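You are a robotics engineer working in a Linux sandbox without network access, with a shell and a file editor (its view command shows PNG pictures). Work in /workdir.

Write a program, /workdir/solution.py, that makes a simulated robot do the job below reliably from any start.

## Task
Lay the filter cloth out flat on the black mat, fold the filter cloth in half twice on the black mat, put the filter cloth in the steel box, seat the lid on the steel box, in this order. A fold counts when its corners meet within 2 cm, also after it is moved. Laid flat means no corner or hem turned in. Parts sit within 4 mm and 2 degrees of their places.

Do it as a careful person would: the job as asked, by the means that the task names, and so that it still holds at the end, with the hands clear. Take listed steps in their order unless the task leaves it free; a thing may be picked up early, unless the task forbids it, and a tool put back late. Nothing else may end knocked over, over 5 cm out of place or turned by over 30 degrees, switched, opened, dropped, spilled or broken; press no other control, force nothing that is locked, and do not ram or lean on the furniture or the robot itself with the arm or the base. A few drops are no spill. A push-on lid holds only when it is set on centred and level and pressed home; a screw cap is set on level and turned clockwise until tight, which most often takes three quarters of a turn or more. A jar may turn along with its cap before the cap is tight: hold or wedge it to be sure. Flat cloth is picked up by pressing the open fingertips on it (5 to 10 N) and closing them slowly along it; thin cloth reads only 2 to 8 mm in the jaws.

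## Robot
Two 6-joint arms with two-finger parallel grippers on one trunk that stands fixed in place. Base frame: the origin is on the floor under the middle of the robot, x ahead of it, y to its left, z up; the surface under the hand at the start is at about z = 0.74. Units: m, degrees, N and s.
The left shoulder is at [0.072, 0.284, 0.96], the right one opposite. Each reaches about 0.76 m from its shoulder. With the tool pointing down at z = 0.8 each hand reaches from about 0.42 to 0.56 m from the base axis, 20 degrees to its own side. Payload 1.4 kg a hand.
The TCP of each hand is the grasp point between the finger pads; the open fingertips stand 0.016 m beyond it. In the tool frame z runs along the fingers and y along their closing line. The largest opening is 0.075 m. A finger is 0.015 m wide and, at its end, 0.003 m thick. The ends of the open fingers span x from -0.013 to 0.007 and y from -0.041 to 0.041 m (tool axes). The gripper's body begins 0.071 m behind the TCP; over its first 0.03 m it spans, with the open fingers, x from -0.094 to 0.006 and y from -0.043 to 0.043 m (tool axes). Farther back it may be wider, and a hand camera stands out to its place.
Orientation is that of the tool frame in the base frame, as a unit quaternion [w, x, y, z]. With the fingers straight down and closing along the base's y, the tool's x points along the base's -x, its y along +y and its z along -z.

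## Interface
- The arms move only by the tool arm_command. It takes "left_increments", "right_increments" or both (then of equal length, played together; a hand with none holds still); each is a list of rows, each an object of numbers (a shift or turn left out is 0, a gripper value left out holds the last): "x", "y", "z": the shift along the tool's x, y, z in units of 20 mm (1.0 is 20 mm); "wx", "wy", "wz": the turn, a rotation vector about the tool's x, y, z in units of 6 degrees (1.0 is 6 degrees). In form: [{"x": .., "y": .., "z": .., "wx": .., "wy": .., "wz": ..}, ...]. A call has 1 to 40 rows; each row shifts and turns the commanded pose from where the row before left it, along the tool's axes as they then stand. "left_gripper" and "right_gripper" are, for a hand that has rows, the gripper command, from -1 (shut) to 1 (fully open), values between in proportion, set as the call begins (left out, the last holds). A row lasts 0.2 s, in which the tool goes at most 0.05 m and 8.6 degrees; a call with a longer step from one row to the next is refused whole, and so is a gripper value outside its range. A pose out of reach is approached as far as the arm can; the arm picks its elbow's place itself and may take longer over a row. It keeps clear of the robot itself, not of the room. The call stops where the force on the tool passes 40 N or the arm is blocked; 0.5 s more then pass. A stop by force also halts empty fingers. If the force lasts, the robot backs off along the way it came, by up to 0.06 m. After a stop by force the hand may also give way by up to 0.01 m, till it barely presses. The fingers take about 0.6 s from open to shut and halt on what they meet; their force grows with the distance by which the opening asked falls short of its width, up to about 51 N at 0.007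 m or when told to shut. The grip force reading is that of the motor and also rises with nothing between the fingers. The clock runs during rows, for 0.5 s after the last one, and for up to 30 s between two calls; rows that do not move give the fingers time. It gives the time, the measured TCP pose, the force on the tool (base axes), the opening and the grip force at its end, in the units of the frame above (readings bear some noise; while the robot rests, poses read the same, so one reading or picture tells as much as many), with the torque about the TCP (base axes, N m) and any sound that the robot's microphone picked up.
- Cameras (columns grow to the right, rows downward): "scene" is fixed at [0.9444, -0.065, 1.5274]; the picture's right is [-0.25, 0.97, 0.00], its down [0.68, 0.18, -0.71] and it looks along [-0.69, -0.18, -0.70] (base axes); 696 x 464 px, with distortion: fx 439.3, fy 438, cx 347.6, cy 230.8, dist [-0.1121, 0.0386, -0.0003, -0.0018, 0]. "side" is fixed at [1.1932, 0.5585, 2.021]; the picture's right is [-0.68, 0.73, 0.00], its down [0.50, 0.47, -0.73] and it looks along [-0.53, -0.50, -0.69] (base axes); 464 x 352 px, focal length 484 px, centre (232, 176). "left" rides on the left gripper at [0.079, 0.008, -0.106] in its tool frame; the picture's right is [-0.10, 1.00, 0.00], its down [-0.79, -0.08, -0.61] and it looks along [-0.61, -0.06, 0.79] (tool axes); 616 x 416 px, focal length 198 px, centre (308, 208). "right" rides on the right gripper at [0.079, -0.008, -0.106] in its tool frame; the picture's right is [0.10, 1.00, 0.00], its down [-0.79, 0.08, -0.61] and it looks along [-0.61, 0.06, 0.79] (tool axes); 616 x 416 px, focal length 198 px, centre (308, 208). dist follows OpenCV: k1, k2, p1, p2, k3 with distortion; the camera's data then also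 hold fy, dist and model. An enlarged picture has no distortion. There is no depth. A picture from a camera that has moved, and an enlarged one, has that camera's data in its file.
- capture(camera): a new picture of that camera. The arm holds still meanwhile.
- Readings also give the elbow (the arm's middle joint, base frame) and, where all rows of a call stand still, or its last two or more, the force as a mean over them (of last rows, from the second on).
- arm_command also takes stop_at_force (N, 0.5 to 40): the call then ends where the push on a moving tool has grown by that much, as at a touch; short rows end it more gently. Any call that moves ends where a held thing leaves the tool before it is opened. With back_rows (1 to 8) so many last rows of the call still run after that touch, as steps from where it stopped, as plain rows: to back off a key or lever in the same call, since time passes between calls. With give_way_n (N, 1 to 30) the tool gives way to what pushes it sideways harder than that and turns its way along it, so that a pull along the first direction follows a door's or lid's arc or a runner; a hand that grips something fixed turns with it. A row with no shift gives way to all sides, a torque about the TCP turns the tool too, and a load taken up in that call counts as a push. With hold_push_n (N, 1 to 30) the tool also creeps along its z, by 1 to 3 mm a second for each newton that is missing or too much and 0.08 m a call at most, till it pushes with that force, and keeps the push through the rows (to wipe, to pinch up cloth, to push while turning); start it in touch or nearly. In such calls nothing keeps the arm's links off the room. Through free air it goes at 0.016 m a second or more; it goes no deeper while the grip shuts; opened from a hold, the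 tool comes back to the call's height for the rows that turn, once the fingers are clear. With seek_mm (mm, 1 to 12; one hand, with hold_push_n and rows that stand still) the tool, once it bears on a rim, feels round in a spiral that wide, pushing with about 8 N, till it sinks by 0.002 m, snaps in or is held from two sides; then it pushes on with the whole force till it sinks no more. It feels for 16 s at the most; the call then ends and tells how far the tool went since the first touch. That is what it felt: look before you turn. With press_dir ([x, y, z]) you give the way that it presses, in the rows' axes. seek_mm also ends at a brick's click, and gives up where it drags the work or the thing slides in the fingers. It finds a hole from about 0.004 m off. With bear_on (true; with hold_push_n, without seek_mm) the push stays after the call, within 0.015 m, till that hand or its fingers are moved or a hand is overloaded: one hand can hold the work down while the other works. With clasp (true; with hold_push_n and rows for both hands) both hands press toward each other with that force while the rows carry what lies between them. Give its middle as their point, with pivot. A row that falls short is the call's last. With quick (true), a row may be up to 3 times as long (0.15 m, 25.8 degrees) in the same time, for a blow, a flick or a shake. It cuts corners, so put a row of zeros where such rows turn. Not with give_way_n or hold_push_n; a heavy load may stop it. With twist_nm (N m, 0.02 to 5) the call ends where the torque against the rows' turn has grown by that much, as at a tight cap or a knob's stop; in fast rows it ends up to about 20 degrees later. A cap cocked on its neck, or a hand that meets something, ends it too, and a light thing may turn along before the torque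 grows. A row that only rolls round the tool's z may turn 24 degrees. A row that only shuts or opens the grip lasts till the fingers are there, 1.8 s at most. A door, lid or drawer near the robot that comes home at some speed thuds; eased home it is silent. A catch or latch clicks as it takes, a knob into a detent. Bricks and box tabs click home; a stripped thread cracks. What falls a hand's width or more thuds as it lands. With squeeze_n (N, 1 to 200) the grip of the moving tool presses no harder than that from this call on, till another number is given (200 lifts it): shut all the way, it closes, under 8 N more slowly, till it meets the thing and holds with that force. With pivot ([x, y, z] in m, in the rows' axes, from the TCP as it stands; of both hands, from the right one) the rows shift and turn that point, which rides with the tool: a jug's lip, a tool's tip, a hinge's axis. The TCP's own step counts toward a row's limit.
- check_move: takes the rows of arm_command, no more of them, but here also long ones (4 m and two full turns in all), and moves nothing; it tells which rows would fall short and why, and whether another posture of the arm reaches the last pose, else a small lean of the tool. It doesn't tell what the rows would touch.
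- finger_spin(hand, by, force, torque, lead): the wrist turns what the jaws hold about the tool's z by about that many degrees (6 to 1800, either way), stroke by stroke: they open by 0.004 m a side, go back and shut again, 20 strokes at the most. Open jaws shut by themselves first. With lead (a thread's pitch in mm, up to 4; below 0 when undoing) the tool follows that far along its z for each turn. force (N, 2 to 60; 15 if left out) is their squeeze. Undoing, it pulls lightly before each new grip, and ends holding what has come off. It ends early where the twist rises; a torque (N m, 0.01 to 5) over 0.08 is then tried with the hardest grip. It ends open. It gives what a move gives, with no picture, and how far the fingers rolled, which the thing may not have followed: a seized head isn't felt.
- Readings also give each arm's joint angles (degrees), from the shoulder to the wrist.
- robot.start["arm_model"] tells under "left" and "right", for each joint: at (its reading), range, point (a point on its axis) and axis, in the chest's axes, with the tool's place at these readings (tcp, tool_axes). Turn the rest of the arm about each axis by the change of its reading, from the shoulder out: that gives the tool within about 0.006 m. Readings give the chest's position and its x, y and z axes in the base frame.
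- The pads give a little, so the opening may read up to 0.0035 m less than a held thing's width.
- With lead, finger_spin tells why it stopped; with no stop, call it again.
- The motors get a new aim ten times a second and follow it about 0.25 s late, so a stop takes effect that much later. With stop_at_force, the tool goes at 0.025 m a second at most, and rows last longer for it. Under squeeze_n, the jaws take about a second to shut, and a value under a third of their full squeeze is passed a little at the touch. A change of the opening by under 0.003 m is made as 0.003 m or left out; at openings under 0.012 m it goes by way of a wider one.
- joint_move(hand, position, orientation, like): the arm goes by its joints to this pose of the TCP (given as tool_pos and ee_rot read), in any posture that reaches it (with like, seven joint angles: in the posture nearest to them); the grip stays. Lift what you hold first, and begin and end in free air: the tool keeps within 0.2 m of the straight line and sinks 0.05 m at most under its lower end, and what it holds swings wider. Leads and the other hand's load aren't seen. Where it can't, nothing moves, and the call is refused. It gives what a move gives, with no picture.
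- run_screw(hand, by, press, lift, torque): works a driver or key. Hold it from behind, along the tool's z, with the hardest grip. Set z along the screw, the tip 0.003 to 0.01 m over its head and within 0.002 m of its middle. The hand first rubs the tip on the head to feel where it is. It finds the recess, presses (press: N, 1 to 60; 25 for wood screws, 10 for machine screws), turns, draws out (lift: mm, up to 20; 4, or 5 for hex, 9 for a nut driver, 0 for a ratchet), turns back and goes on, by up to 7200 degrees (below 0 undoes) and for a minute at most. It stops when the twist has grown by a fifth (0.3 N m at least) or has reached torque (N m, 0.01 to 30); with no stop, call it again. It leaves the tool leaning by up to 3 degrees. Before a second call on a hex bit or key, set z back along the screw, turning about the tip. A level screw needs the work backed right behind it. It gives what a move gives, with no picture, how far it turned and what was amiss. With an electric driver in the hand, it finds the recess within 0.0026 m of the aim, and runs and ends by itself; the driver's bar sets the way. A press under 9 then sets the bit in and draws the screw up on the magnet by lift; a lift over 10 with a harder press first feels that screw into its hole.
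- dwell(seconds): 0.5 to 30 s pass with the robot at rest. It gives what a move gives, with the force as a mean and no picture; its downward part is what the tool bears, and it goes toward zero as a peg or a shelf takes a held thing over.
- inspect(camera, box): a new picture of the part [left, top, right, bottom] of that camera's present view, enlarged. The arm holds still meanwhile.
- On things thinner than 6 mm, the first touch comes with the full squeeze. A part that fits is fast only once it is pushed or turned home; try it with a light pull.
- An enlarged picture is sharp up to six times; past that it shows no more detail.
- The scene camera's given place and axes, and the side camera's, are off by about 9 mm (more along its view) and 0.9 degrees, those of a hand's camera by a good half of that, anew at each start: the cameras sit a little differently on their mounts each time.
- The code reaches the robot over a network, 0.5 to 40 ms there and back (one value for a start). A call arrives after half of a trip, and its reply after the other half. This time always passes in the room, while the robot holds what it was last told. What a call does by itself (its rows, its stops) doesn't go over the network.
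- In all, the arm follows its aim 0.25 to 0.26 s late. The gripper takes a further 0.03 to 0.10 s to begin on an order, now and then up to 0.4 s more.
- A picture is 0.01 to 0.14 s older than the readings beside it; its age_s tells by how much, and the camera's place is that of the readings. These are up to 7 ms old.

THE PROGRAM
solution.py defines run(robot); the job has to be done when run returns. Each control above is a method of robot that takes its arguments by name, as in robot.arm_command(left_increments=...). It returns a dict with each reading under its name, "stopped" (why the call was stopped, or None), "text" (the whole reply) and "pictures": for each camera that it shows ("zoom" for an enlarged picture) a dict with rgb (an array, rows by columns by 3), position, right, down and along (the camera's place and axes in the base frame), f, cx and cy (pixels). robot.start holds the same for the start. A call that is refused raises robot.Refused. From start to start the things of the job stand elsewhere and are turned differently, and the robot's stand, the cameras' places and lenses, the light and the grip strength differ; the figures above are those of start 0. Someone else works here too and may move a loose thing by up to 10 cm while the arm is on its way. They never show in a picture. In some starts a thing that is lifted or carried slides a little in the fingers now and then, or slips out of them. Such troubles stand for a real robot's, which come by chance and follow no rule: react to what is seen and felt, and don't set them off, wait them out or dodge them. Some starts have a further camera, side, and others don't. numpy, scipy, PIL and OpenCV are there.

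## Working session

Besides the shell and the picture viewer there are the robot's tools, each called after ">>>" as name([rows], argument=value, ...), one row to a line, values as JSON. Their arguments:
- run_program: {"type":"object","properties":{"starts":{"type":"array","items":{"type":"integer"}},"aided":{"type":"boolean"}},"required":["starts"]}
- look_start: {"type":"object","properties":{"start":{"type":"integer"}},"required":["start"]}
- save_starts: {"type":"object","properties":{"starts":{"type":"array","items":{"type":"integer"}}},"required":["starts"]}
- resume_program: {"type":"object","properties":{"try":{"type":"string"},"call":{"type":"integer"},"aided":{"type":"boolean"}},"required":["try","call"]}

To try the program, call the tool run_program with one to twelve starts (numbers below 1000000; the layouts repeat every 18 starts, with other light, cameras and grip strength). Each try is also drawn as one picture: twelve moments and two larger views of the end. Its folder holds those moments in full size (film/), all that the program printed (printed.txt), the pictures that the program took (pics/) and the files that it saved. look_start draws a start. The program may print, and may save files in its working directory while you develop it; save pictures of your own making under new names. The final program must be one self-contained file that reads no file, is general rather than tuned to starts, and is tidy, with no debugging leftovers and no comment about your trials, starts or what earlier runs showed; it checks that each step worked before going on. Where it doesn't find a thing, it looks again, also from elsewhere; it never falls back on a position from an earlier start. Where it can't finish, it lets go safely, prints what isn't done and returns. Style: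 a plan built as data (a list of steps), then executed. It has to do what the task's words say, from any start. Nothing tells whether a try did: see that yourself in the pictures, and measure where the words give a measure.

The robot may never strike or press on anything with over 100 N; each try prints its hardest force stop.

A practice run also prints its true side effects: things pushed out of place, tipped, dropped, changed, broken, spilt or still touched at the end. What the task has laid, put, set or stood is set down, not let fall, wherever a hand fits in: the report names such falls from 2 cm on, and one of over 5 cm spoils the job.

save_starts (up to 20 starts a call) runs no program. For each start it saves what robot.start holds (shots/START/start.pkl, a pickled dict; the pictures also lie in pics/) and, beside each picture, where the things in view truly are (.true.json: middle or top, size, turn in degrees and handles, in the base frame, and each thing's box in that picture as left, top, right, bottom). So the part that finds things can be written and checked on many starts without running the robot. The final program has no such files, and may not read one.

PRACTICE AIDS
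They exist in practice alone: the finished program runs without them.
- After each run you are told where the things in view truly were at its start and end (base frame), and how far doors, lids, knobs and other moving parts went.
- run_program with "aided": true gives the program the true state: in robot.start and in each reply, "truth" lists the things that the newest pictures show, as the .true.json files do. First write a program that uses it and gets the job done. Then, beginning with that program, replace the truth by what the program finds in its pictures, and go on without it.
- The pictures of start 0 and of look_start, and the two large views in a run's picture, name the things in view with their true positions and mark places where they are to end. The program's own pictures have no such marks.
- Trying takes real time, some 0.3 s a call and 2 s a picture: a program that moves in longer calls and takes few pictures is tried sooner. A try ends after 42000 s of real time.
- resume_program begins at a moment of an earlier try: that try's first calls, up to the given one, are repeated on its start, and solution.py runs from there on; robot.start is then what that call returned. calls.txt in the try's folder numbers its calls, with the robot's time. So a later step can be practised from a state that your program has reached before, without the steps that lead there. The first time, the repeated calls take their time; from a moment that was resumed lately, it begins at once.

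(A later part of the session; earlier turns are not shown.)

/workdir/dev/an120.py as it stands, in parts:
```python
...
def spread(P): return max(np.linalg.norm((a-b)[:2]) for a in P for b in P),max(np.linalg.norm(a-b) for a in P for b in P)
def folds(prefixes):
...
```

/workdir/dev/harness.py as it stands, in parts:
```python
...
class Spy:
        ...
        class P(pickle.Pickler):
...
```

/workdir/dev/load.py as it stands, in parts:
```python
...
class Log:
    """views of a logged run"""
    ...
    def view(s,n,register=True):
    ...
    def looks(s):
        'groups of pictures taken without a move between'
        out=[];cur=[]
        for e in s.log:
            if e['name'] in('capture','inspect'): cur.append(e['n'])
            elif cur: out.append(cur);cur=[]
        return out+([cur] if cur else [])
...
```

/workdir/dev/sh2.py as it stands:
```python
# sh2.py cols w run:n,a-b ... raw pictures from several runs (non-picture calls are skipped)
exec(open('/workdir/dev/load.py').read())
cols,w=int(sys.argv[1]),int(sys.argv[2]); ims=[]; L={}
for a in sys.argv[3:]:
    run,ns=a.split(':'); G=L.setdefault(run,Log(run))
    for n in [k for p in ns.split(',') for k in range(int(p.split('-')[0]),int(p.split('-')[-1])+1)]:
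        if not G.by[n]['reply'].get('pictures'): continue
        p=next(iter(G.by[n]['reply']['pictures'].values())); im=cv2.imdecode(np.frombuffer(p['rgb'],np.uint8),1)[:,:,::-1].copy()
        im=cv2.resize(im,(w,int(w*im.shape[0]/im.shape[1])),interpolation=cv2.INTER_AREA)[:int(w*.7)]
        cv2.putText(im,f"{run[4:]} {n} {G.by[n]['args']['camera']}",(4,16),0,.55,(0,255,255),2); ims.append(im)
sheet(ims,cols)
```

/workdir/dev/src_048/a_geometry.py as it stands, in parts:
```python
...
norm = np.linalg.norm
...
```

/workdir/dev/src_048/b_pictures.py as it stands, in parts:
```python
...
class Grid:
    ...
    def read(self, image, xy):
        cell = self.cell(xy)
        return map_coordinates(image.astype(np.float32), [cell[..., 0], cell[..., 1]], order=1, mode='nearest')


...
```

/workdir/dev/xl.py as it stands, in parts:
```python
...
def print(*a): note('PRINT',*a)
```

```bash
cd /workdir && awk '/#### fold the cloth in half again/{f=1} /#### put/{f=0} f' runs/050_start195/notes.txt | cut -c1-330; grep -n "def stage_fold" -A8 dev/xc.py dev/xs.py dev/xl.py dev/harness.py | cut -c1-260; cat src/f_cloth_vision.py
```

```text
[244 289s] #### fold the cloth in half again 1
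[244 289s] fold plan 2.312 [-163, 114] [-155, -6]
[250 300s]  miss [5, -6] [5, 5]
[253 303s]  miss [-1, -3] [-1, 2]
[253 303s] press l [149. 145.] in -133 face -43 tilt 32 z2 off -1,-3 F8 step 2.4 | press r [152. -13.] in 137 face 47 tilt 34 z2 off -1,2 F10 step 2.4 |
[257 307s]   swept w27 lag 1 z3.0 w23 lag 3 z2.7
[261 308s]    held Scoop l sw0 op40 st2.4 ld8 sl0.85 | w27 z12 pinch 33 tool [[7, 4, -6], [10, 3, -3]]
[262 308s]    held Scoop r sw0 op40 st2.4 ld8 sl0.85 | w23 z14 pinch 31 tool [[-52, 79, 53], [-49, 79, 56]]
[264 312s]    LEFT pic264 share 0.04 missed False tool [[8, 1, -7], [12, 1, -4]] z [68, 63]
[271 318s]   snap end pic268 [[-177, 132, 3], [-152, 119, 20], [-157, 117, 23], [-179, 130, 1]] D [3, 6, 32, 33, 34, 35] tips [-161, 110, 20] [-157, -4, 16] w [23, 23]
[280 326s] == area 0.0258 open 0.260 top 0.763 [[-181, 133, 2], [-162, 118, 10], [-171, 123, 15], [-180, 131, 1]] D [2, 11, 18, 19, 24, 25]
[280 326s] shape [162, 164] fill 1.021
[280 326s] boxed [0, 0, 0, 0] [0, 0, 0, 0]
[280 326s] shape [162, 164] fill 1.021
dev/xs.py:2:def stage_fold(tag,scoops):
dev/xs.py-3-    rig=SPY[0].rig; snap(rig,tag,np.mean([s.hand.tip for s in scoops],0)*[1,1,0]+[0,0,MAT_Z+.03],.2,[s.hand for s in scoops])
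dev/xs.py-4-def vary(s,**k):
dev/xs.py-5-    for a,v in k.items(): setattr(s,a,v[RNG[0].integers(len(v))] if isinstance(v,tuple) else v)
dev/xs.py-6-    s.aim_at(s.xy); return s
dev/xs.py-7-def stage_scoop(tag,scoops):
dev/xs.py-8-    spy=SPY[0]
dev/xs.py-9-    for s in scoops:
dev/xs.py-10-        if isinstance(s,LinePinch): continue


# ---------------------------------------------------------------- seeing the cloth

TABLE_GRID = Grid((-0.30, -0.47), (0.37, 0.50), 0.001)
QUADRANTS = ((-1, 1), (1, 1), (1, -1), (-1, -1))


def disc(radius):
    return cv2.getStructuringElement(cv2.MORPH_ELLIPSE, (2 * radius + 1,) * 2)


def largest_patch(mask):
    """The outline of the mask's largest patch as (row, column) cells, and the patch with its holes filled."""
    outlines = cv2.findContours(np.uint8(mask), cv2.RETR_EXTERNAL, cv2.CHAIN_APPROX_NONE)[0]
    filled = np.zeros(mask.shape, np.uint8)
    if not outlines:
        return np.zeros((0, 2)), filled > 0
    outline = max(outlines, key=cv2.contourArea)
    return outline[:, 0, ::-1], cv2.drawContours(filled, [outline], 0, 1, -1) > 0


def table_pixels(view):
    """Where the view shows the table top or what lies on it."""
    rows, columns = view.rgb.shape[:2]
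    pixels = np.stack(np.meshgrid(np.arange(2, columns, 4), np.arange(2, rows, 4)), -1)
    xy = view.on_plane(pixels)[..., :2]
    on_table = (xy @ SIDE_NORMALS[:, :2].T < TABLE_SIDES + [-0.005, 0.03, 0.03, 0]).all(-1)
    return cv2.resize(np.uint8(on_table), (columns, rows), interpolation=cv2.INTER_NEAREST) > 0


def cloth_pixels(view):
    """Where the view shows the cloth: bright, and of a hue that no blend of wood and grey has."""
    logs = np.log(cv2.GaussianBlur(view.rgb.astype(np.float32), (0, 0), 2.0) + 4)
    tint = logs[..., :2] - logs[..., 1:] - view.white
    hue, light = tint[..., 1] - 1.47 * tint[..., 0], view.logs[..., 1]
    usable = table_pixels(view) & (view.rgb[..., 2] < 246)
    plain = usable & (hue < 0.055)
    if plain.sum() > 2000:
        hue = hue - np.median(hue[plain])
    hued = usable & (hue > 0.045) & (tint[..., 1] > 0.08) & ((view.rgb[..., 0] < 248) | (tint[..., 1] < 0.25))
    sure = cv2.erode(np.uint8(hued), disc(4)) > 0
    if sure.sum() < 30:
        return np.zeros(light.shape, bool)
    level = np.percentile(light[sure], 60)
    dark = plain & (light < level - 0.5) & view.grey() & ~view.hidden
    floor = np.median(light[dark]) + 0.2 if dark.sum() > 2000 else level - 0.7
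    core = cv2.morphologyEx(np.uint8(hued & (light > floor)), cv2.MORPH_OPEN, disc(2))
    rim = ((cv2.dilate(core, disc(3)) > 0) & (light > np.maximum(cv2.dilate(light, disc(3)) - 0.42, floor))
           & (view.tint()[..., 0] < 0.14) & (tint[..., 1] > 0.09))
    mask = np.uint8(rim | (cv2.erode(core, disc(3)) > 0))
    return cv2.medianBlur(cv2.morphologyEx(mask, cv2.MORPH_CLOSE, disc(2)), 3) > 0


class Outline:
    """The cloth's outline on the mat's plane, as points a millimetre apart, counter-clockwise."""

    def __init__(self, mask):
        cells, self.mask = largest_patch(mask)
        self.area = self.mask.sum() * TABLE_GRID.step ** 2
        self.points = np.zeros((0, 2))
        if self.area > 5e-4:
            xy = gaussian_filter1d(TABLE_GRID.place(cells), 1.0, axis=0, mode='wrap')
            xy = xy if cv2.contourArea(np.float32(xy), True) > 0 else xy[::-1]
            along = np.r_[0, np.cumsum(norm(np.diff(xy, axis=0), axis=1))]
            self.points = np.stack([np.interp(np.arange(0, along[-1], 0.001), along, c) for c in xy.T], 1)
            self.middle = TABLE_GRID.place(np.argwhere(self.mask).mean(0))

    def peaks(self, arm, widest):
        """Where the outline, taken at this scale, turns left most sharply."""
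        if len(self.points) < 4 * arm:
            return []
        ahead, behind = (unit(np.roll(self.points, -k, 0) - self.points) for k in (arm, -arm))
        angles = np.arctan2((left_of(ahead) * behind).sum(1), (ahead * behind).sum(1)) % (2 * np.pi)
        return np.flatnonzero((angles == minimum_filter1d(angles, arm, mode='wrap')) & (angles < widest))

    def square_corner(self, index):
        """The corner that the sides round this point of the outline would make, were its tip not turned."""
        def fitted(wider, missing):
            rough = Corner(np.roll(self.points, -index, 0), 36 + 2 * wider, 80 + 2 * wider, 1.5 * missing)
            start = self.nearest(self.crossing(rough.xy, rough.inward))
            return Corner(np.roll(self.points, -start, 0), 27 + wider, 70 + wider, missing)

        corner = fitted(0, 0.02)
        if corner.doubt < 6 or len(self.points) < 900:
            return corner
        return min(corner, fitted(22, 0.04), key=lambda corner: corner.doubt)

    @cached_property
    def corners(self):
        """The pointed places of the outline, and the square corners whose tips stand up or are turned in."""
        pointed = [Corner(np.roll(self.points, -k, 0), 4, 32, 0.001) for k in self.peaks(22, rad(135))]
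        cropped = [self.square_corner(k) for k in self.peaks(55, rad(122))]
        corners = []
        for corner in sorted(pointed + [c for c in cropped if c.doubt < 7 and c.blunt > 0.003], key=lambda c: c.doubt):
            if all(norm(corner.xy - other.xy) > 0.03 for other in corners):
                corners.append(corner)
        return corners

    def nearest(self, xy):
        return int(norm(self.points - xy, axis=1).argmin())

    def crossing(self, xy, along):
        """The place nearest to xy where the outline crosses the line through it."""
        aside = np.abs((self.points - xy) @ left_of(along))
        return self.points[(norm(self.points - xy, axis=1) + 10 * aside).argmin()]

    def bulge(self, start, end, skip=0.0):
        """How far the outline strays from the straight line between two of its places, the shorter way round."""
        first, last = sorted((self.nearest(start), self.nearest(end)))
        arc = min(self.points[first:last + 1], np.vstack([self.points[last:], self.points[:first + 1]]), key=len)
        middle = np.minimum(norm(arc - start, axis=1), norm(arc - end, axis=1)) >= skip
        return np.abs((arc[middle] - start) @ left_of(unit(end - start))).max(initial=0)

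    def squared(self, way):
        """The direction of the side that runs most nearly that way, taking the outline for a rectangle."""
        if len(self.points) < 300:
            raise Failed('the cloth is not in view')
        angle = rad(cv2.minAreaRect(np.float32(self.points))[2])
        return direction(heading(way) + wrap(angle - heading(way), np.pi / 2))

    def quad(self, ahead):
        """The outline's corners near-left, far-left, far-right and near-right, taking it for a rectangle."""
        ahead = self.squared(ahead)
        return [self.square_corner((self.points @ (a * ahead + b * left_of(ahead))).argmax()) for a, b in QUADRANTS]


class Corner:
    """A corner of an outline that starts there: where its sides meet, how much of its tip is missing, how sure it is."""

    def __init__(self, points, first, last, missing):
        sides, anchors, wobble = [], [], 0
        for stretch in (points[first:last], points[-first:-last:-1]):
            anchor, way = stretch.mean(0), np.linalg.svd(stretch - stretch.mean(0))[2][0]
            wobble = max(wobble, np.abs((stretch - anchor) @ left_of(way)).max())
            sides.append(way * np.sign(way @ (stretch[-1] - stretch[0])))
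            anchors.append(anchor)
        steps = np.linalg.lstsq(np.transpose([sides[0], -sides[1]]), anchors[1] - anchors[0], rcond=None)[0]
        crossing = anchors[0] + steps[0] * sides[0]
        self.inward = unit(sides[0] + sides[1])
        tip = min(np.vstack([points[:last], points[-last:]]), key=lambda xy: xy @ self.inward)
        self.blunt = max((tip - crossing) @ self.inward, 0)
        self.xy = tip if self.blunt == 0 else crossing if self.blunt < missing + 0.003 else points[0]
        self.handle = self.xy + max((points[0] - self.xy) @ self.inward - 0.012, 0) * self.inward
        self.angle = np.arccos(np.clip(sides[0] @ sides[1], -1, 1))
        self.doubt = (((self.angle - np.pi / 2) / rad(12)) ** 2 + (max(self.blunt - missing, 0) / 0.0015) ** 2
                      + (wobble / 0.0015) ** 2 + missing / 0.01)


def cloth_outline(views):
    """The outline of what some view shows as cloth and no view shows as bare."""
    cloth, bare = False, False
    for view in views:
        pixels, light = cloth_pixels(view), view.logs[..., 1]
        pale = ~pixels & ~view.wood() & (light > (np.median(light[pixels]) - 0.3 if pixels.any() else np.inf))
        unknown = view.hidden | (cv2.dilate(cv2.erode(np.uint8(pale), disc(2)), disc(4)) > 0)
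        shown = cv2.morphologyEx(np.uint8(TABLE_GRID.draw(view, pixels, MAT_Z + 0.001) > 0.5), cv2.MORPH_CLOSE, disc(9))
        filled, known = largest_patch(shown)[1], TABLE_GRID.draw(view, ~unknown, MAT_Z + 0.001) > 0.9
        cloth, bare = cloth | filled, bare | known & ~filled & (shown == 0)
    return Outline(cv2.morphologyEx(np.uint8(cloth & ~bare), cv2.MORPH_OPEN, disc(1)))


def twill(view, outline, ahead):
    """Which way the ribs of the open cloth's weave slant: above zero where it is limp from near right to far left."""
    ahead, steps = outline.squared(ahead), np.arange(-0.125, 0.125, 0.001)
    spots = outline.middle + steps[:, None, None] * ahead + steps[:, None] * left_of(ahead)
    light = view.sample(view.logs.mean(2), view.project(np.dstack([spots, np.full(spots.shape[:2], MAT_Z + 0.002)])))
    light = light - cv2.GaussianBlur(light, (0, 0), 6)

    def ribs(angle):
        waves = [cv2.getGaborKernel((49, 49), 8, angle, 10, 1, phase, cv2.CV_32F) for phase in (0, np.pi / 2)]
        return np.median(np.hypot(*[cv2.filter2D(light, -1, wave) for wave in waves]))

    return np.log(ribs(np.pi / 4) / ribs(-np.pi / 4))


def printed_line(views, xy, along, stretch, height, reach):
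    """The point abreast of xy on the line that is printed along this stretch from it; None if none shows."""
    across = np.arange(-reach - 0.006, reach + 0.006, 0.0005)
    spots = xy + np.linspace(*stretch, 17)[:, None, None] * along + across[:, None] * left_of(along)
    offsets = []
    for view in views:
        pixels = view.project(np.dstack([spots, np.full(spots.shape[:2], MAT_Z + height)]))
        if view.inside(pixels).all() and not view.sample(np.uint8(view.hidden), pixels).any():
            blue = gaussian_filter1d(view.sample(view.logs[..., 2] - view.logs[..., 0], pixels).mean(0), 2)
            dip = np.minimum(blue[:-24], blue[24:]) - blue[12:-12]
            offsets += [across[12 + dip.argmax()]] if dip.max() > 0.012 else []
    return xy + np.median(offsets) * left_of(along) if offsets else None
```

```bash
cd /workdir && cat > dev/an121.py <<'E'
import sys,re,glob,numpy as np
sys.path.insert(0,'dev'); from an120 import *
np.set_printoptions(linewidth=220,precision=1,suppress=True)
def f2s(prefixes):
  out=[]
  for r in folds(prefixes):
    if 'F2' not in r or 'F1' not in r or spread(r['F2'])[0]>60: continue
    L=open(f"runs/{r['run']}/notes.txt").read().split('\n'); a=int(r['F1n'].split()[0]); b=int(r['F2n'].split()[0])
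    L=[l for l in L if re.match(r'\[\d+ ',l) and a<=int(l[1:].split()[0])<=b]
    g=[re.search(r'fold plan \S+ (\[.*?\]) (\[.*?\])',l) for l in L]; g=[m for m in g if m]
    e=[re.search(r'snap end pic(\d+) (\[\[.*?\]\]).*tips (\[.*?\]) (\[.*?\]) w (\[.*?\])',l) for l in L]; e=[m for m in e if m]
    if not g or not e: continue
    k=0 if r['hem']>0 else 1; s=np.array([1,r['hem'],1])
    F1raw=[np.array(eval(re.search(r'(\[\[.*?\]\])',l)[1]),float) for l in L if '== area' in l][0]
    order=[int(np.linalg.norm(F1raw-c,axis=1).argmin()) for c in r['F1']]
    r.update(goal=np.array(eval(g[-1][1+k]),float)*s[:2],goal2=np.array(eval(g[-1][2-k]),float)*s[:2],tip=np.array(eval(e[-1][3+k]),float)*s,tip2=np.array(eval(e[-1][4-k]),float)*s,held=np.array(eval(e[-1][2]),float)[order]*s,w=eval(e[-1][5])[k],pic=int(e[-1][1]),s=s,L=L)
    out.append(r)
  return out
if __name__=='__main__':
  E=[]
  for r in f2s(sys.argv[1:]):
    B0=(r['F1']*r['s'])[:2,:2].mean(0); P=r['F2']*r['s']; H=r['held']
    e=[r['goal']-B0,r['tip'][:2]-r['goal'],H[2:,:2].mean(0)-r['tip'][:2],(P-H)[2:,:2].mean(0),B0-H[:2,:2].mean(0),(H-P)[:2,:2].mean(0)]
    E.append(np.r_[np.ravel(e),np.sum(e,0),r['hem'],r['w'],r['tip'][2]])
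  E=np.array(E)
  names='goal-B0 tip-goal held-tip release B0-Bheld Bheld-Bend total'.split()
  for hem in(0,1,-1):
    X=E if not hem else E[E[:,14]==hem]; print('hem',hem,len(X))
    for i,n in enumerate(names): print(f'  {n:11} mean',X[:,2*i:2*i+2].mean(0),'sd',X[:,2*i:2*i+2].std(0),'corr',np.array([np.corrcoef(X[:,2*i+j],X[:,12+j])[0,1] for j in(0,1)])*10)
    x=X[:,4:6]+X[:,6:8]; print('  final-tip',x.mean(0),x.std(0)); x=X[:,2:4]+X[:,4:6]+X[:,6:8]; print('  final-goal',x.mean(0),x.std(0))
E
python3 dev/an121.py 037 038 039 040 041 050; grep -h "^FOLD_INSETS" dev/src_*/h_cloth_steps.py; ls -d dev/src_*
```

```text
hem 0 61
  goal-B0     mean [  9.7 -14.9] sd [4.2 8.3] corr [3.6 0.9]
  tip-goal    mean [ 1.1 -4.6] sd [4.5 6.5] corr [1.5 1.6]
  held-tip    mean [0.9 9.1] sd [4.  4.2] corr [3.7 4.6]
  release     mean [-9.9  8. ] sd [5.4 4.3] corr [6.5 6.1]
  B0-Bheld    mean [-2.6 -0.2] sd [3.  2.3] corr [4.  2.7]
  Bheld-Bend  mean [ 0.9 -0.9] sd [1.2 1. ] corr [0.4 1.3]
  total       mean [ 0.1 -3.5] sd [8.5 7.1] corr [10. 10.]
  final-tip [-9.1 17.1] [6.8 5.9]
  final-goal [-8.  12.5] [7.2 9.7]
hem 1 37
  goal-B0     mean [ 10.1 -15.5] sd [4.7 8.1] corr [3.5 2.2]
  tip-goal    mean [ 0.8 -4. ] sd [4.6 5.4] corr [ 3. -1.]
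  held-tip    mean [1.2 9.6] sd [3.5 3.9] corr [4.7 5.1]
  release     mean [-8.6  7.2] sd [4.7 3.4] corr [5.9 5. ]
  B0-Bheld    mean [-2.3  0.1] sd [2.1 2. ] corr [2.1 3.7]
  Bheld-Bend  mean [ 1.1 -1. ] sd [1.4 1.1] corr [-0.9  1.2]
  total       mean [ 2.3 -3.6] sd [7.7 5.8] corr [10. 10.]
  final-tip [-7.5 16.8] [6.1 5.3]
  final-goal [-6.6 12.8] [7.2 8.1]
hem -1 24
  goal-B0     mean [  9.1 -13.9] sd [3.4 8.5] corr [ 3.5 -0.3]
  tip-goal    mean [ 1.5 -5.6] sd [4.5 7.7] corr [0.2 3.5]
  held-tip    mean [0.3 8.4] sd [4.7 4.6] corr [2.4 4.4]
  release     mean [-11.9   9.2] sd [5.8 5.1] corr [6.5 7. ]
  B0-Bheld    mean [-3.  -0.7] sd [4.  2.6] corr [5.5 2. ]
  Bheld-Bend  mean [ 0.7 -0.7] sd [0.6 0.8] corr [1.8 1.5]
  total       mean [-3.3 -3.4] sd [8.5 8.7] corr [10. 10.]
  final-tip [-11.5  17.6] [7.2 6.7]
  final-goal [-10.1  12. ] [ 6.7 11.7]
FOLD_INSETS = {True: np.array([0.012, 0.021]), False: np.array([0.018, 0.0175])}
FOLD_INSETS = {True: np.array([0.012, 0.021]), False: np.array([0.018, 0.0175])}
FOLD_INSETS = {True: np.array([0.0145, 0.02]), False: np.array([0.0195, 0.0175])}
FOLD_INSETS = {True: np.array([0.0145, 0.02]), False: np.array([0.0195, 0.0175])}
dev/src_026
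dev/src_029
dev/src_030
dev/src_032
dev/src_033
dev/src_034
dev/src_035
dev/src_036
dev/src_037
dev/src_038
dev/src_039
dev/src_040
dev/src_041
dev/src_048
dev/src_corner_folds
dev/src_hang_f2
```

```bash
cd /workdir && cat > dev/an122.py <<'E'
import sys; sys.path.insert(0,'dev'); from an121 import *
f=lambda v:','.join('%d'%round(x) for x in v)
for r in f2s(sys.argv[1:]):
    F=r['F1']*r['s']; B0=F[:2,:2].mean(0); P=r['F2']*r['s']; H=r['held']
    print(r['run'][:3],r['run'][9:],'%+d'%r['hem'],'pic',r['pic'],'g-B',f(r['goal']-B0),'t-g',f(r['tip'][:2]-r['goal']),'tz',f(r['tip'][2:]),'t2-g',f(r['tip2'][:2]-r['goal2']),'h-t',f(H[2:].mean(0)-r['tip']),'rel',f((P-H)[2:].mean(0)),'B',f(P[:2,:2].mean(0)-B0),'w',r['w'],'tot',f(P[2:,:2].mean(0)-P[:2,:2].mean(0)))
E
python3 dev/an122.py 039 040 041 050; sed -n 1,60p dev/xc.py | cut -c1-240
```

```text
039 127 +1 pic 360 g-B 10,-18 t-g -1,-2 tz 14 t2-g -3,-3 h-t -2,6,6 rel -2,8,-5 B 2,1 w 25 tot 4,-8
039 128 +1 pic 338 g-B 2,-14 t-g -3,0 tz 15 t2-g 1,-1 h-t 2,14,10 rel -3,6,-20 B 0,0 w 22 tot -2,7
039 129 +1 pic 404 g-B 0,-20 t-g 2,-1 tz 15 t2-g -3,-3 h-t 4,4,0 rel -11,8,6 B 0,0 w 25 tot -6,-8
039 130 +1 pic 197 g-B 10,-20 t-g -2,0 tz 13 t2-g 2,1 h-t 0,2,2 rel -6,14,-5 B 0,0 w 21 tot 0,-4
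039 131 -1 pic 206 g-B 12,-18 t-g 0,-6 tz 20 t2-g 0,8 h-t 0,22,18 rel -12,7,-32 B 2,1 w 27 tot -2,4
039 132 -1 pic 721 g-B 10,-22 t-g 1,-1 tz 16 t2-g -4,3 h-t -2,6,7 rel -12,7,-14 B 18,-8 w 23 tot -22,-2
039 134 +1 pic 286 g-B 2,-16 t-g -3,-1 tz 16 t2-g -2,1 h-t 6,12,4 rel -6,8,-7 B -2,3 w 26 tot 1,-1
039 135 -1 pic 230 g-B 10,-24 t-g -1,-2 tz 16 t2-g -6,3 h-t 0,7,6 rel -7,8,-12 B -2,1 w 27 tot 4,-12
039 137 -1 pic 265 g-B 10,-22 t-g 3,0 tz 15 t2-g -4,-1 h-t 2,9,8 rel -18,8,-12 B 5,2 w 26 tot -8,-6
039 139 -1 pic 292 g-B 12,-19 t-g -3,0 tz 14 t2-g 4,7 h-t 4,8,4 rel -12,2,-8 B -2,2 w 27 tot 3,-10
039 140 -1 pic 381 g-B 14,-22 t-g -4,2 tz 12 t2-g 1,3 h-t -3,15,16 rel -6,6,-22 B 0,2 w 24 tot 1,0
039 142 +1 pic 360 g-B 16,-27 t-g -4,0 tz 14 t2-g -4,3 h-t 2,14,8 rel -6,8,-10 B 0,0 w 26 tot 9,-6
040 145 +1 pic 259 g-B 10,-16 t-g 0,-2 tz 19 t2-g 0,4 h-t -4,8,10 rel -10,12,-20 B 0,2 w 29 tot -6,0
040 146 +1 pic 312 g-B 10,-22 t-g -2,-1 tz 17 t2-g 1,0 h-t 0,10,6 rel -11,14,-10 B 2,1 w 27 tot -6,-1
040 148 +1 pic 392 g-B 10,-23 t-g 0,2 tz 15 t2-g -3,-1 h-t -4,12,15 rel -12,6,-25 B 2,0 w 24 tot -8,-2
040 149 +1 pic 243 g-B 6,-22 t-g 1,0 tz 15 t2-g -2,1 h-t 2,15,6 rel -6,10,-9 B 2,0 w 25 tot 2,3
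040 151 -1 pic 342 g-B 8,-24 t-g -2,0 tz 14 t2-g 2,0 h-t 2,8,6 rel -10,10,-10 B 0,0 w 19 tot -2,-6
040 152 -1 pic 276 g-B 4,-12 t-g 0,2 tz 14 t2-g 0,0 h-t -2,5,6 rel -8,15,-13 B 3,0 w 25 tot -10,10
040 154 -1 pic 244 g-B 6,-15 t-g -2,-1 tz 15 t2-g 0,2 h-t 7,8,3 rel -8,10,-7 B 12,8 w 25 tot -8,-6
040 156 +1 pic 256 g-B 8,-23 t-g -4,-4 tz 16 t2-g 0,1 h-t 4,14,8 rel -6,4,-8 B 1,0 w 22 tot 2,-9
040 157 +1 pic 322 g-B 4,-18 t-g 0,0 tz 13 t2-g 0,1 h-t 0,6,6 rel -7,2,-4 B 0,1 w 27 tot -2,-11
040 158 +1 pic 459 g-B 12,-20 t-g -2,1 tz 15 t2-g -1,2 h-t 2,10,6 rel -4,6,-6 B 2,2 w 29 tot 7,-6
040 161 -1 pic 276 g-B 9,-15 t-g 0,-1 tz 16 t2-g -3,1 h-t 4,14,6 rel -16,5,-11 B 4,-1 w 19 tot -6,4
041 163 +1 pic 263 g-B 10,-18 t-g -1,-2 tz 17 t2-g -4,1 h-t 6,10,0 rel -7,8,-4 B 0,0 w 24 tot 7,-2
041 164 +1 pic 280 g-B 10,-20 t-g 3,-1 tz 16 t2-g 0,0 h-t 4,5,1 rel -10,8,-4 B 1,0 w 24 tot 6,-9
041 167 +1 pic 243 g-B 12,-21 t-g 0,-3 tz 18 t2-g 1,1 h-t 0,14,9 rel -8,10,-14 B 2,0 w 27 tot 2,0
041 169 +1 pic 411 g-B 14,-24 t-g 3,-2 tz 17 t2-g 0,0 h-t 2,12,8 rel -9,8,-10 B 1,0 w 27 tot 9,-5
041 170 +1 pic 216 g-B 11,-17 t-g 0,-1 tz 15 t2-g -3,5 h-t 6,12,8 rel -14,8,-8 B -2,4 w 25 tot 4,-1
041 172 -1 pic 238 g-B 12,-18 t-g 1,-1 tz 18 t2-g -2,-1 h-t -6,6,12 rel -13,15,-23 B 1,0 w 26 tot -8,2
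041 174 -1 pic 269 g-B 17,-12 t-g 2,-1 tz 15 t2-g -4,1 h-t 0,8,6 rel -8,12,-14 B 0,0 w 25 tot 10,6
041 175 +1 pic 546 g-B 16,-16 t-g 0,2 tz 14 t2-g 3,1 h-t 0,4,4 rel -7,2,-3 B 2,4 w 22 tot 7,-12
041 176 +1 pic 228 g-B 14,-20 t-g -1,-2 tz 15 t2-g 0,2 h-t 4,10,4 rel -7,10,-8 B 0,2 w 24 tot 9,-4
050 182 +1 pic 318 g-B 18,-15 t-g 1,-6 tz 21 t2-g -4,8 h-t 0,8,6 rel -8,13,-14 B 2,2 w 28 tot 10,-2
050 183 +1 pic 533 g-B 16,-17 t-g 2,-1 tz 16 t2-g 2,1 h-t 5,10,2 rel -8,7,2 B 2,0 w 23 tot 14,0
050 184 +1 pic 313 g-B 16,-24 t-g 0,-2 tz 17 t2-g -5,-1 h-t 1,8,4 rel -8,10,-9 B 2,2 w 23 tot 6,-10
050 185 +1 pic 575 g-B 16,-23 t-g -2,-1 tz 15 t2-g 0,3 h-t 0,15,9 rel -9,8,-13 B -1,3 w 24 tot 5,-4
050 186 -1 pic 258 g-B 13,-19 t-g 2,1 tz 15 t2-g -3,-2 h-t -1,6,6 rel -8,11,-12 B 2,3 w 25 tot 4,-4
050 188 +1 pic 279 g-B 14,-16 t-g 2,-1 tz 16 t2-g -2,2 h-t 4,9,6 rel -9,4,-8 B 2,2 w 22 tot 8,-6
050 189 -1 pic 215 g-B 14,-20 t-g -1,0 tz 16 t2-g -5,1 h-t 4,10,4 rel -8,4,-7 B 0,0 w 26 tot 10,-6
050 189 -1 pic 497 g-B 6,-18 t-g 2,0 tz 14 t2-g -4,-1 h-t 0,13,9 rel -6,15,-16 B 0,2 w 20 tot 3,7
050 191 -1 pic 481 g-B 5,-26 t-g 3,0 tz 17 t2-g 2,3 h-t 10,6,2 rel -10,14,-8 B 1,0 w 23 tot 6,-6
050 192 +1 pic 384 g-B 12,-16 t-g 2,-4 tz 20 t2-g -3,5 h-t 0,6,4 rel -4,2,-10 B 4,-1 w 25 tot 6,-10
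050 195 +1 pic 268 g-B 15,-17 t-g 2,-4 tz 20 t2-g -2,2 h-t 6,8,2 rel -12,2,-9 B -2,1 w 23 tot 14,-12
050 196 +1 pic 234 g-B 16,-18 t-g -2,-3 tz 16 t2-g -3,3 h-t 2,17,11 rel -10,2,-15 B 2,0 w 25 tot 5,-2
050 196 +1 pic 533 g-B 12,-19 t-g 2,0 tz 13 t2-g -5,0 h-t -2,12,11 rel -6,11,-18 B 10,-8 w 25 tot -4,12
def flat_truth(job):
    t=fresh_truth('filter cloth'); C=to_mat(SPY[0],t['own_corners']); D=np.sort([norm(C[i]-C[j]) for i in range(4) for j in range(i)])
    note('flaw',float(flaw(job.cloth,job.site)))
    return t['lies_open']>=.97 and D[0]>.3 and job.cloth.quad(job.site.ahead) is not None
def attempt(job,name,act,focus,look=True):
    note('####',name,1); ok=True
    try: act(job)
    except (Failed,job.rig.robot.Refused) as e: print(f'{name}: {e}'); ok=False
    if look or not ok: free_hands(job); job.look(focus)
    return ok
def corners_now():
    return to_mat(SPY[0],fresh_truth('filter cloth')['own_corners'])-[0,0,MAT_Z]
def snap(rig,tag,point,margin=.12,hands=()):
    n=SPY[0].n+1; rig.fixed_views([point],margin)
    for h in hands: rig.glance(h)
    C=corners_now(); note('  snap',tag,f'pic{n}',C,'D',np.sort([norm(C[i]-C[j]) for i in range(4) for j in range(i)]),'tips',*[h.tip-[0,0,MAT_Z] for h in rig.hands],'w',[round(h.width*1e4) for h in rig.hands])
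def resumed_job(spy,rig,focus=MAT_FOCUS):
    job=Job(rig); job.box=true_square(spy,'steel box',BOX_HALF,BOX_RIM); job.lid=true_lid(); job.lid.half=LID_HALF; job.lid.height=max(job.lid.height,.008)
    hands=[rig.look(h.name) for h in rig.hands]; steel=rig.fixed_views([at(STEEL_FOCUS)],0.28)
    job.views=hands+rig.fixed_views([at(focus)],.25); job.cloth=cloth_outline(job.views); job.track(steel+hands)
    return job
```

```bash
cd /workdir && python3 dev/sh2.py 4 480 050_start195:268-271 050_start189:215-218 050_start196:234-237
```

```text
(no output)
```

View /workdir/dev/t.png

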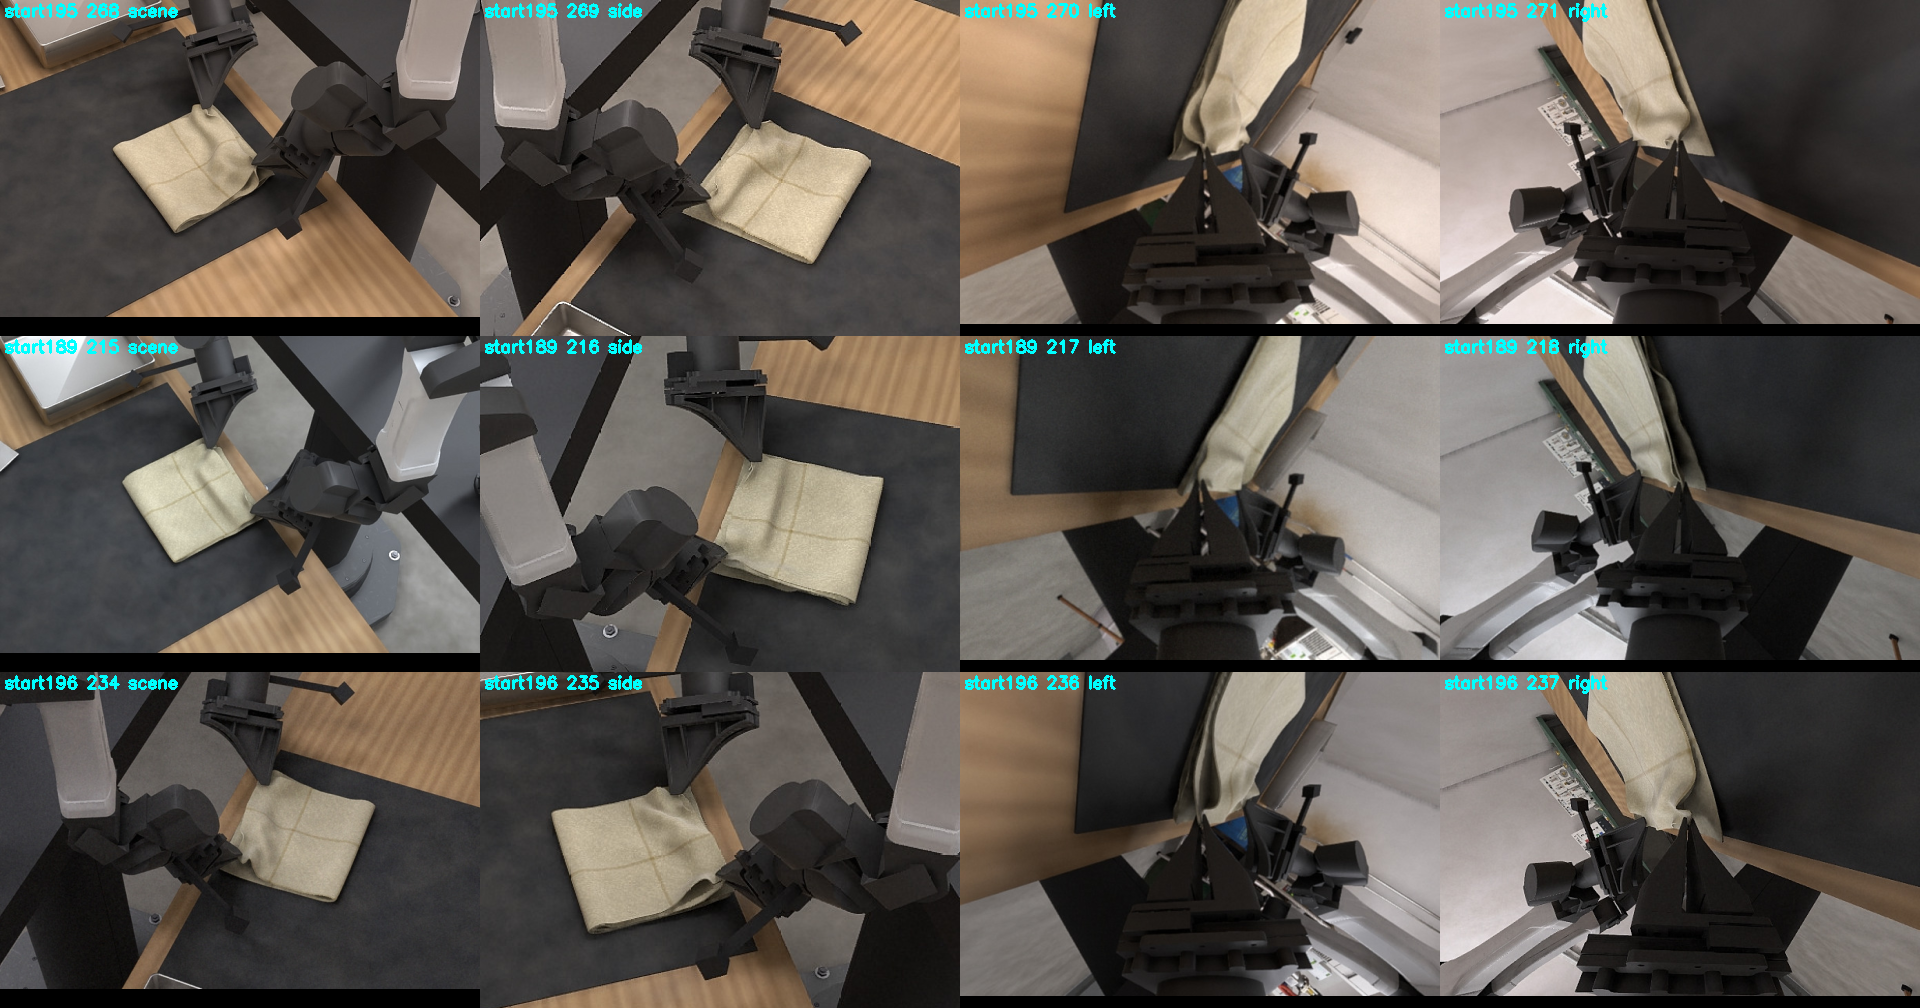

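```bash
cd /workdir && cat dev/load.py | cut -c1-220; sed -n 1,75p src/b_pictures.py; grep -n "def view" -A14 src/c_survey.py; grep -ln "job_views\|def views_at\|def look_at" dev/*.py | tail -5
```

```text
import sys,pickle,json,time,glob
for f in sorted(glob.glob('/workdir/src/[a-y]_*.py')): exec(compile(open(f).read(),f,'exec'))
np.set_printoptions(precision=3,suppress=True,linewidth=200)
class Log:
    """views of a logged run"""
    def __init__(s,name):
        s.D=pickle.load(open(f'/workdir/runs/{name}/log.pkl','rb')); s.log=s.D['log']; s.by={e['n']:e for e in s.log}
    def survey(s,n):
        k=min(k for k in s.D['states'] if k>=n); sv=Survey.__new__(Survey); sv.__dict__.update(pickle.loads(s.D['states'][k]['survey'])); sv.fixed={k:{**v,'rgb':np.zeros(v['rgb'],np.uint8)} for k,v in getattr(sv,'fixed',
    def pics(s): return [(e['n'],e['name'],e['args']['camera']) for e in s.log if e['name'] in('capture','inspect')]
    def view(s,n,register=True):
        e=s.by[n]; cam=e['args']['camera']; p=dict(next(iter(e['reply']['pictures'].values())))
        p['rgb']=cv2.imdecode(np.frombuffer(p['rgb'],np.uint8),1)[:,:,::-1]
        sv=s.survey(n); v=sv.view(cam,p)
        if cam in HANDS and register:
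            if e['name']=='capture': v.registered=sv.register(v)
            else:
                m=max(k for k,nm,c in s.pics() if k<n and nm=='capture' and c==cam); w=s.view(m); v.place,v.axes=w.place,w.axes
        v.hidden=s.rig(n,sv).hidden(v)
        return v
    def rig(s,n,sv=None):
        st=dict(s.D['start'])
        for e in s.log:
            if e['n']<=n: st.update({k:v for k,v in e['reply'].items() if k.startswith(('left_','right_'))})
        r=type('R',(),dict(start=st)); return Rig(r,sv or s.survey(n))
    def looks(s):
        'groups of pictures taken without a move between'
        out=[];cur=[]
        for e in s.log:
            if e['name'] in('capture','inspect'): cur.append(e['n'])
            elif cur: out.append(cur);cur=[]
        return out+([cur] if cur else [])
    def rounds(s):
        return [ns for ns in s.looks() if s.by[ns[0]]['name']=='inspect' and s.by[ns[-1]]['name']=='capture' and len(ns)>=3]
    def corners(s,ns):
        T=next((t for t in map(s.truth,ns) if t),None); return None if T is None else s.to_mat(T['own_corners'])
    def truth(s,n,name='filter cloth'):
        T=s.by[n]['reply'].get('truth') or []; return next((t for t in T if t['name']==name),None)
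    def to_mat(s,p):
        m=s.D['extra']['mat'] if s.D.get('extra') else next(t for t in s.D['start']['truth'] if t['name']=='black mat')
        return (np.array(p,float)-[m['top'][0],m['top'][1],0])@about_z(rad(m['yaw']+90))
def sheet(ims,cols,out='/workdir/dev/t.png',w=None):
    if w: ims=[cv2.resize(i,(w,int(round(w*i.shape[0]/i.shape[1]))),interpolation=cv2.INTER_AREA) for i in ims]
    H=max(i.shape[0] for i in ims); W=max(i.shape[1] for i in ims)
    ims=[np.pad(i,((0,H-i.shape[0]),(0,W-i.shape[1]),(0,0))) for i in ims]
    while len(ims)%cols: ims.append(np.zeros_like(ims[0]))
    cv2.imwrite(out,np.vstack([np.hstack(ims[k:k+cols]) for k in range(0,len(ims),cols)])[:,:,::-1])
def top(v,o=None,C=None,low=(-.26,-.24),high=(.24,.46),cs=True):
    g=TABLE_GRID; im=np.ascontiguousarray(g.draw(v,v.rgb,MAT_Z+.001).astype(np.uint8))
    P=lambda p:tuple(int(round(k)) for k in g.cell(p)[::-1])
    if o is not None and len(o.points):
        cv2.polylines(im,[np.int32(np.round(g.cell(o.points)[:,::-1]))],True,(0,255,0),1)
        for c in (o.corners if cs else []):
            cv2.line(im,P(c.xy),P(c.xy+.02*c.inward),(0,255,255),1); cv2.putText(im,f'{c.doubt:.0f}',P(c.xy-.015*c.inward),0,.45,(255,255,0) if c.doubt<4 else (0,200,255))
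    if C is not None:
        for i,p in enumerate(C): cv2.circle(im,P(p),4,(255,0,0),1)
    a,b=g.cell(low).astype(int),g.cell(high).astype(int)
    return np.ascontiguousarray(im[a[0]:b[0],a[1]:b[1]])
def cached(o):
    out=[]
    for d in pickle.load(open(f"/workdir/dev/fc/{o['run']}_{o['n']}.pkl",'rb')):
        v=View.__new__(View); v.__dict__.update(d); v.rgb=cv2.imdecode(v.rgb,1)[:,:,::-1]
        v.hidden=np.unpackbits(v.hidden)[:v.rgb.shape[0]*v.rgb.shape[1]].reshape(v.rgb.shape[:2])>0
        v.logs=np.log(cv2.GaussianBlur(v.rgb.astype(np.float32),(0,0),0.8)+4); out.append(v)
    return out


# ---------------------------------------------------------------- pictures

WOOD_TINT = np.array([0.225, 0.33])
CLOTH_TINT = np.array([0.06, 0.18])
GRIPPER_TINT = np.array([0.035, 0.035])
GRIPPER_OUTLINE = np.array([[-0.36, -0.22], [-0.86, 0.40], [-0.62, 0.85], [-0.45, 1.1], [0.45, 1.1],
                            [0.62, 0.85], [0.86, 0.40], [0.36, -0.22]])


class View:
    """One picture with its lens and its camera's pose in the mat frame."""

    def __init__(self, camera, data):
        self.camera, self.rgb = camera, data['rgb']
        self.focal = np.array([data['f'], data.get('fy', data['f'])])
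        self.centre = np.array([data['cx'], data['cy']])
        self.lens = np.array(data.get('dist', np.zeros(5)), float)
        self.read_place = np.array(data['position'], float)
        self.read_axes = Rotation.from_matrix(np.column_stack([data['right'], data['down'], data['along']])).as_matrix()
        self.place, self.axes = self.read_place, self.read_axes
        self.white = np.zeros(2)
        self.q, self.hidden = None, np.zeros(self.rgb.shape[:2], bool)
        self.logs = np.log(cv2.GaussianBlur(self.rgb.astype(np.float32), (0, 0), 0.8) + 4)

    def project(self, points, pose=None):
        place, axes = pose or (self.place, self.axes)
        local = (np.asarray(points, float) - place) @ axes
        flat = local[..., :2] / np.maximum(local[..., 2:], 1e-3)
        if self.lens.any():
            k1, k2, p1, p2, k3 = self.lens
            x, y = flat[..., 0], flat[..., 1]
            r2 = np.minimum(x * x + y * y, 2.0)
            gain = 1 + k1 * r2 + k2 * r2 ** 2 + k3 * r2 ** 3
            flat = np.stack([x * gain + 2 * p1 * x * y + p2 * (r2 + 2 * x * x),
                             y * gain + p1 * (r2 + 2 * y * y) + 2 * p2 * x * y], -1)
        return flat * self.focal + self.centre

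    def rays(self, pixels):
        pixels = np.asarray(pixels, float)
        flat = (pixels - self.centre) / self.focal
        if self.lens.any():
            flat = cv2.undistortPoints(flat.reshape(-1, 1, 2), np.eye(3), self.lens).reshape(flat.shape)
        return unit(np.concatenate([flat, np.ones_like(flat[..., :1])], -1) @ self.axes.T)

    def on_plane(self, pixels, z=MAT_Z):
        rays = self.rays(pixels)
        return self.place + rays * (z - self.place[2]) / np.minimum(rays[..., 2:], -1e-3)

    def inside(self, pixels, margin=1):
        height, width = self.rgb.shape[:2]
        return ((pixels > margin) & (pixels < np.array([width, height]) - margin)).all(-1)

    def sample(self, image, pixels):
        return map_coordinates(image, [pixels[..., 1] - 0.5, pixels[..., 0] - 0.5], order=1, mode='nearest')

    def tint(self):
        """Log colour ratios red/green and green/blue, free of the camera's colour cast."""
        return self.logs[..., :2] - self.logs[..., 1:] - self.white.astype(np.float32)

    def wood(self):
        tint = self.tint()
        return (tint[..., 0] > 0.145) & (tint[..., 1] > 0.22) & (tint[..., 0] < 0.36) & (tint[..., 1] < 0.5)

    def grey(self):
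        return (np.abs(self.tint() - 0.015) < 0.085).all(-1)

    def clear_of_gripper(self):
        """False where a hand camera may see its own gripper."""
        mask = np.ones(self.rgb.shape[:2], np.uint8)
        if self.q is not None:
            cv2.fillPoly(mask, [np.int32(GRIPPER_OUTLINE * self.focal + self.centre)], 0)
        return mask > 0

79:    def view(self, camera, data):
80-        view = View(camera, data)
81-        view.white = self.white.get(camera, np.zeros(2))
82-        if camera in HANDS:
83-            place, camera_axes = self.mount[camera]
84-            axes = view.read_axes @ camera_axes.T
85-            view.q = solve_chain(view.read_place - axes @ place - self.foot[camera], axes)
86-        view.place, view.axes = self.camera_pose(view, self.x)
87-        return view
88-
89-    def slopes(self, function, names):
90-        """How a function of the estimate changes with the named parts of it."""
91-        slopes = np.zeros((len(function(self.x)), len(self.x)))
92-        for i in np.concatenate([self.part[name] for name in names]):
93-            step = np.eye(len(self.x))[i] * 1e-5
```

```bash
cd /workdir && cat > dev/an123.py <<'E'
import sys; sys.path.insert(0,'/workdir/dev')
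from an121 import f2s
from multiprocessing import Pool
exec(open('/workdir/dev/load.py').read())
def note(*a): pass
def job(r):
    L=Log(r['run']); out={}
    for key,last in(('before',int(r['F1n'].split()[0])),('after',int(r['F2n'].split()[0]))):
        ns=next(g for g in L.looks() if last in g); ns=[n for n in ns if n<=last]
        caps=[n for n in ns if L.by[n]['name']=='capture'][-2:]; ins=[n for n in ns if L.by[n]['name']=='inspect'][-2:]
        out[key]=[L.view(n) for n in caps+ins]
    out['held']=[L.view(n) for n in(r['pic'],r['pic']+1)]
    for vs in out.values():
        for v in vs: v.logs=None
    r={k:v for k,v in r.items() if k!='L'}
    pickle.dump((r,{k:[v.__dict__ for v in vs] for k,vs in out.items()}),open(f"/workdir/dev/f2c/{r['run']}_{r['pic']}.pkl",'wb'))
if __name__=='__main__':
    import os; os.makedirs('dev/f2c',exist_ok=True)
    R=f2s(sys.argv[1:]); 
    with Pool(os.cpu_count()) as p: p.map(job,R)
    print(len(R))
E
nproc; time python3 dev/an123.py 039 040 041 050; du -sh dev/f2c; df -h /workdir | tail -1
```

```text
2
45
426M	dev/f2c
/dev/vda        252G   16G   66G  20% /
real	0m11.181s
user	0m18.662s
sys	0m1.755s
```

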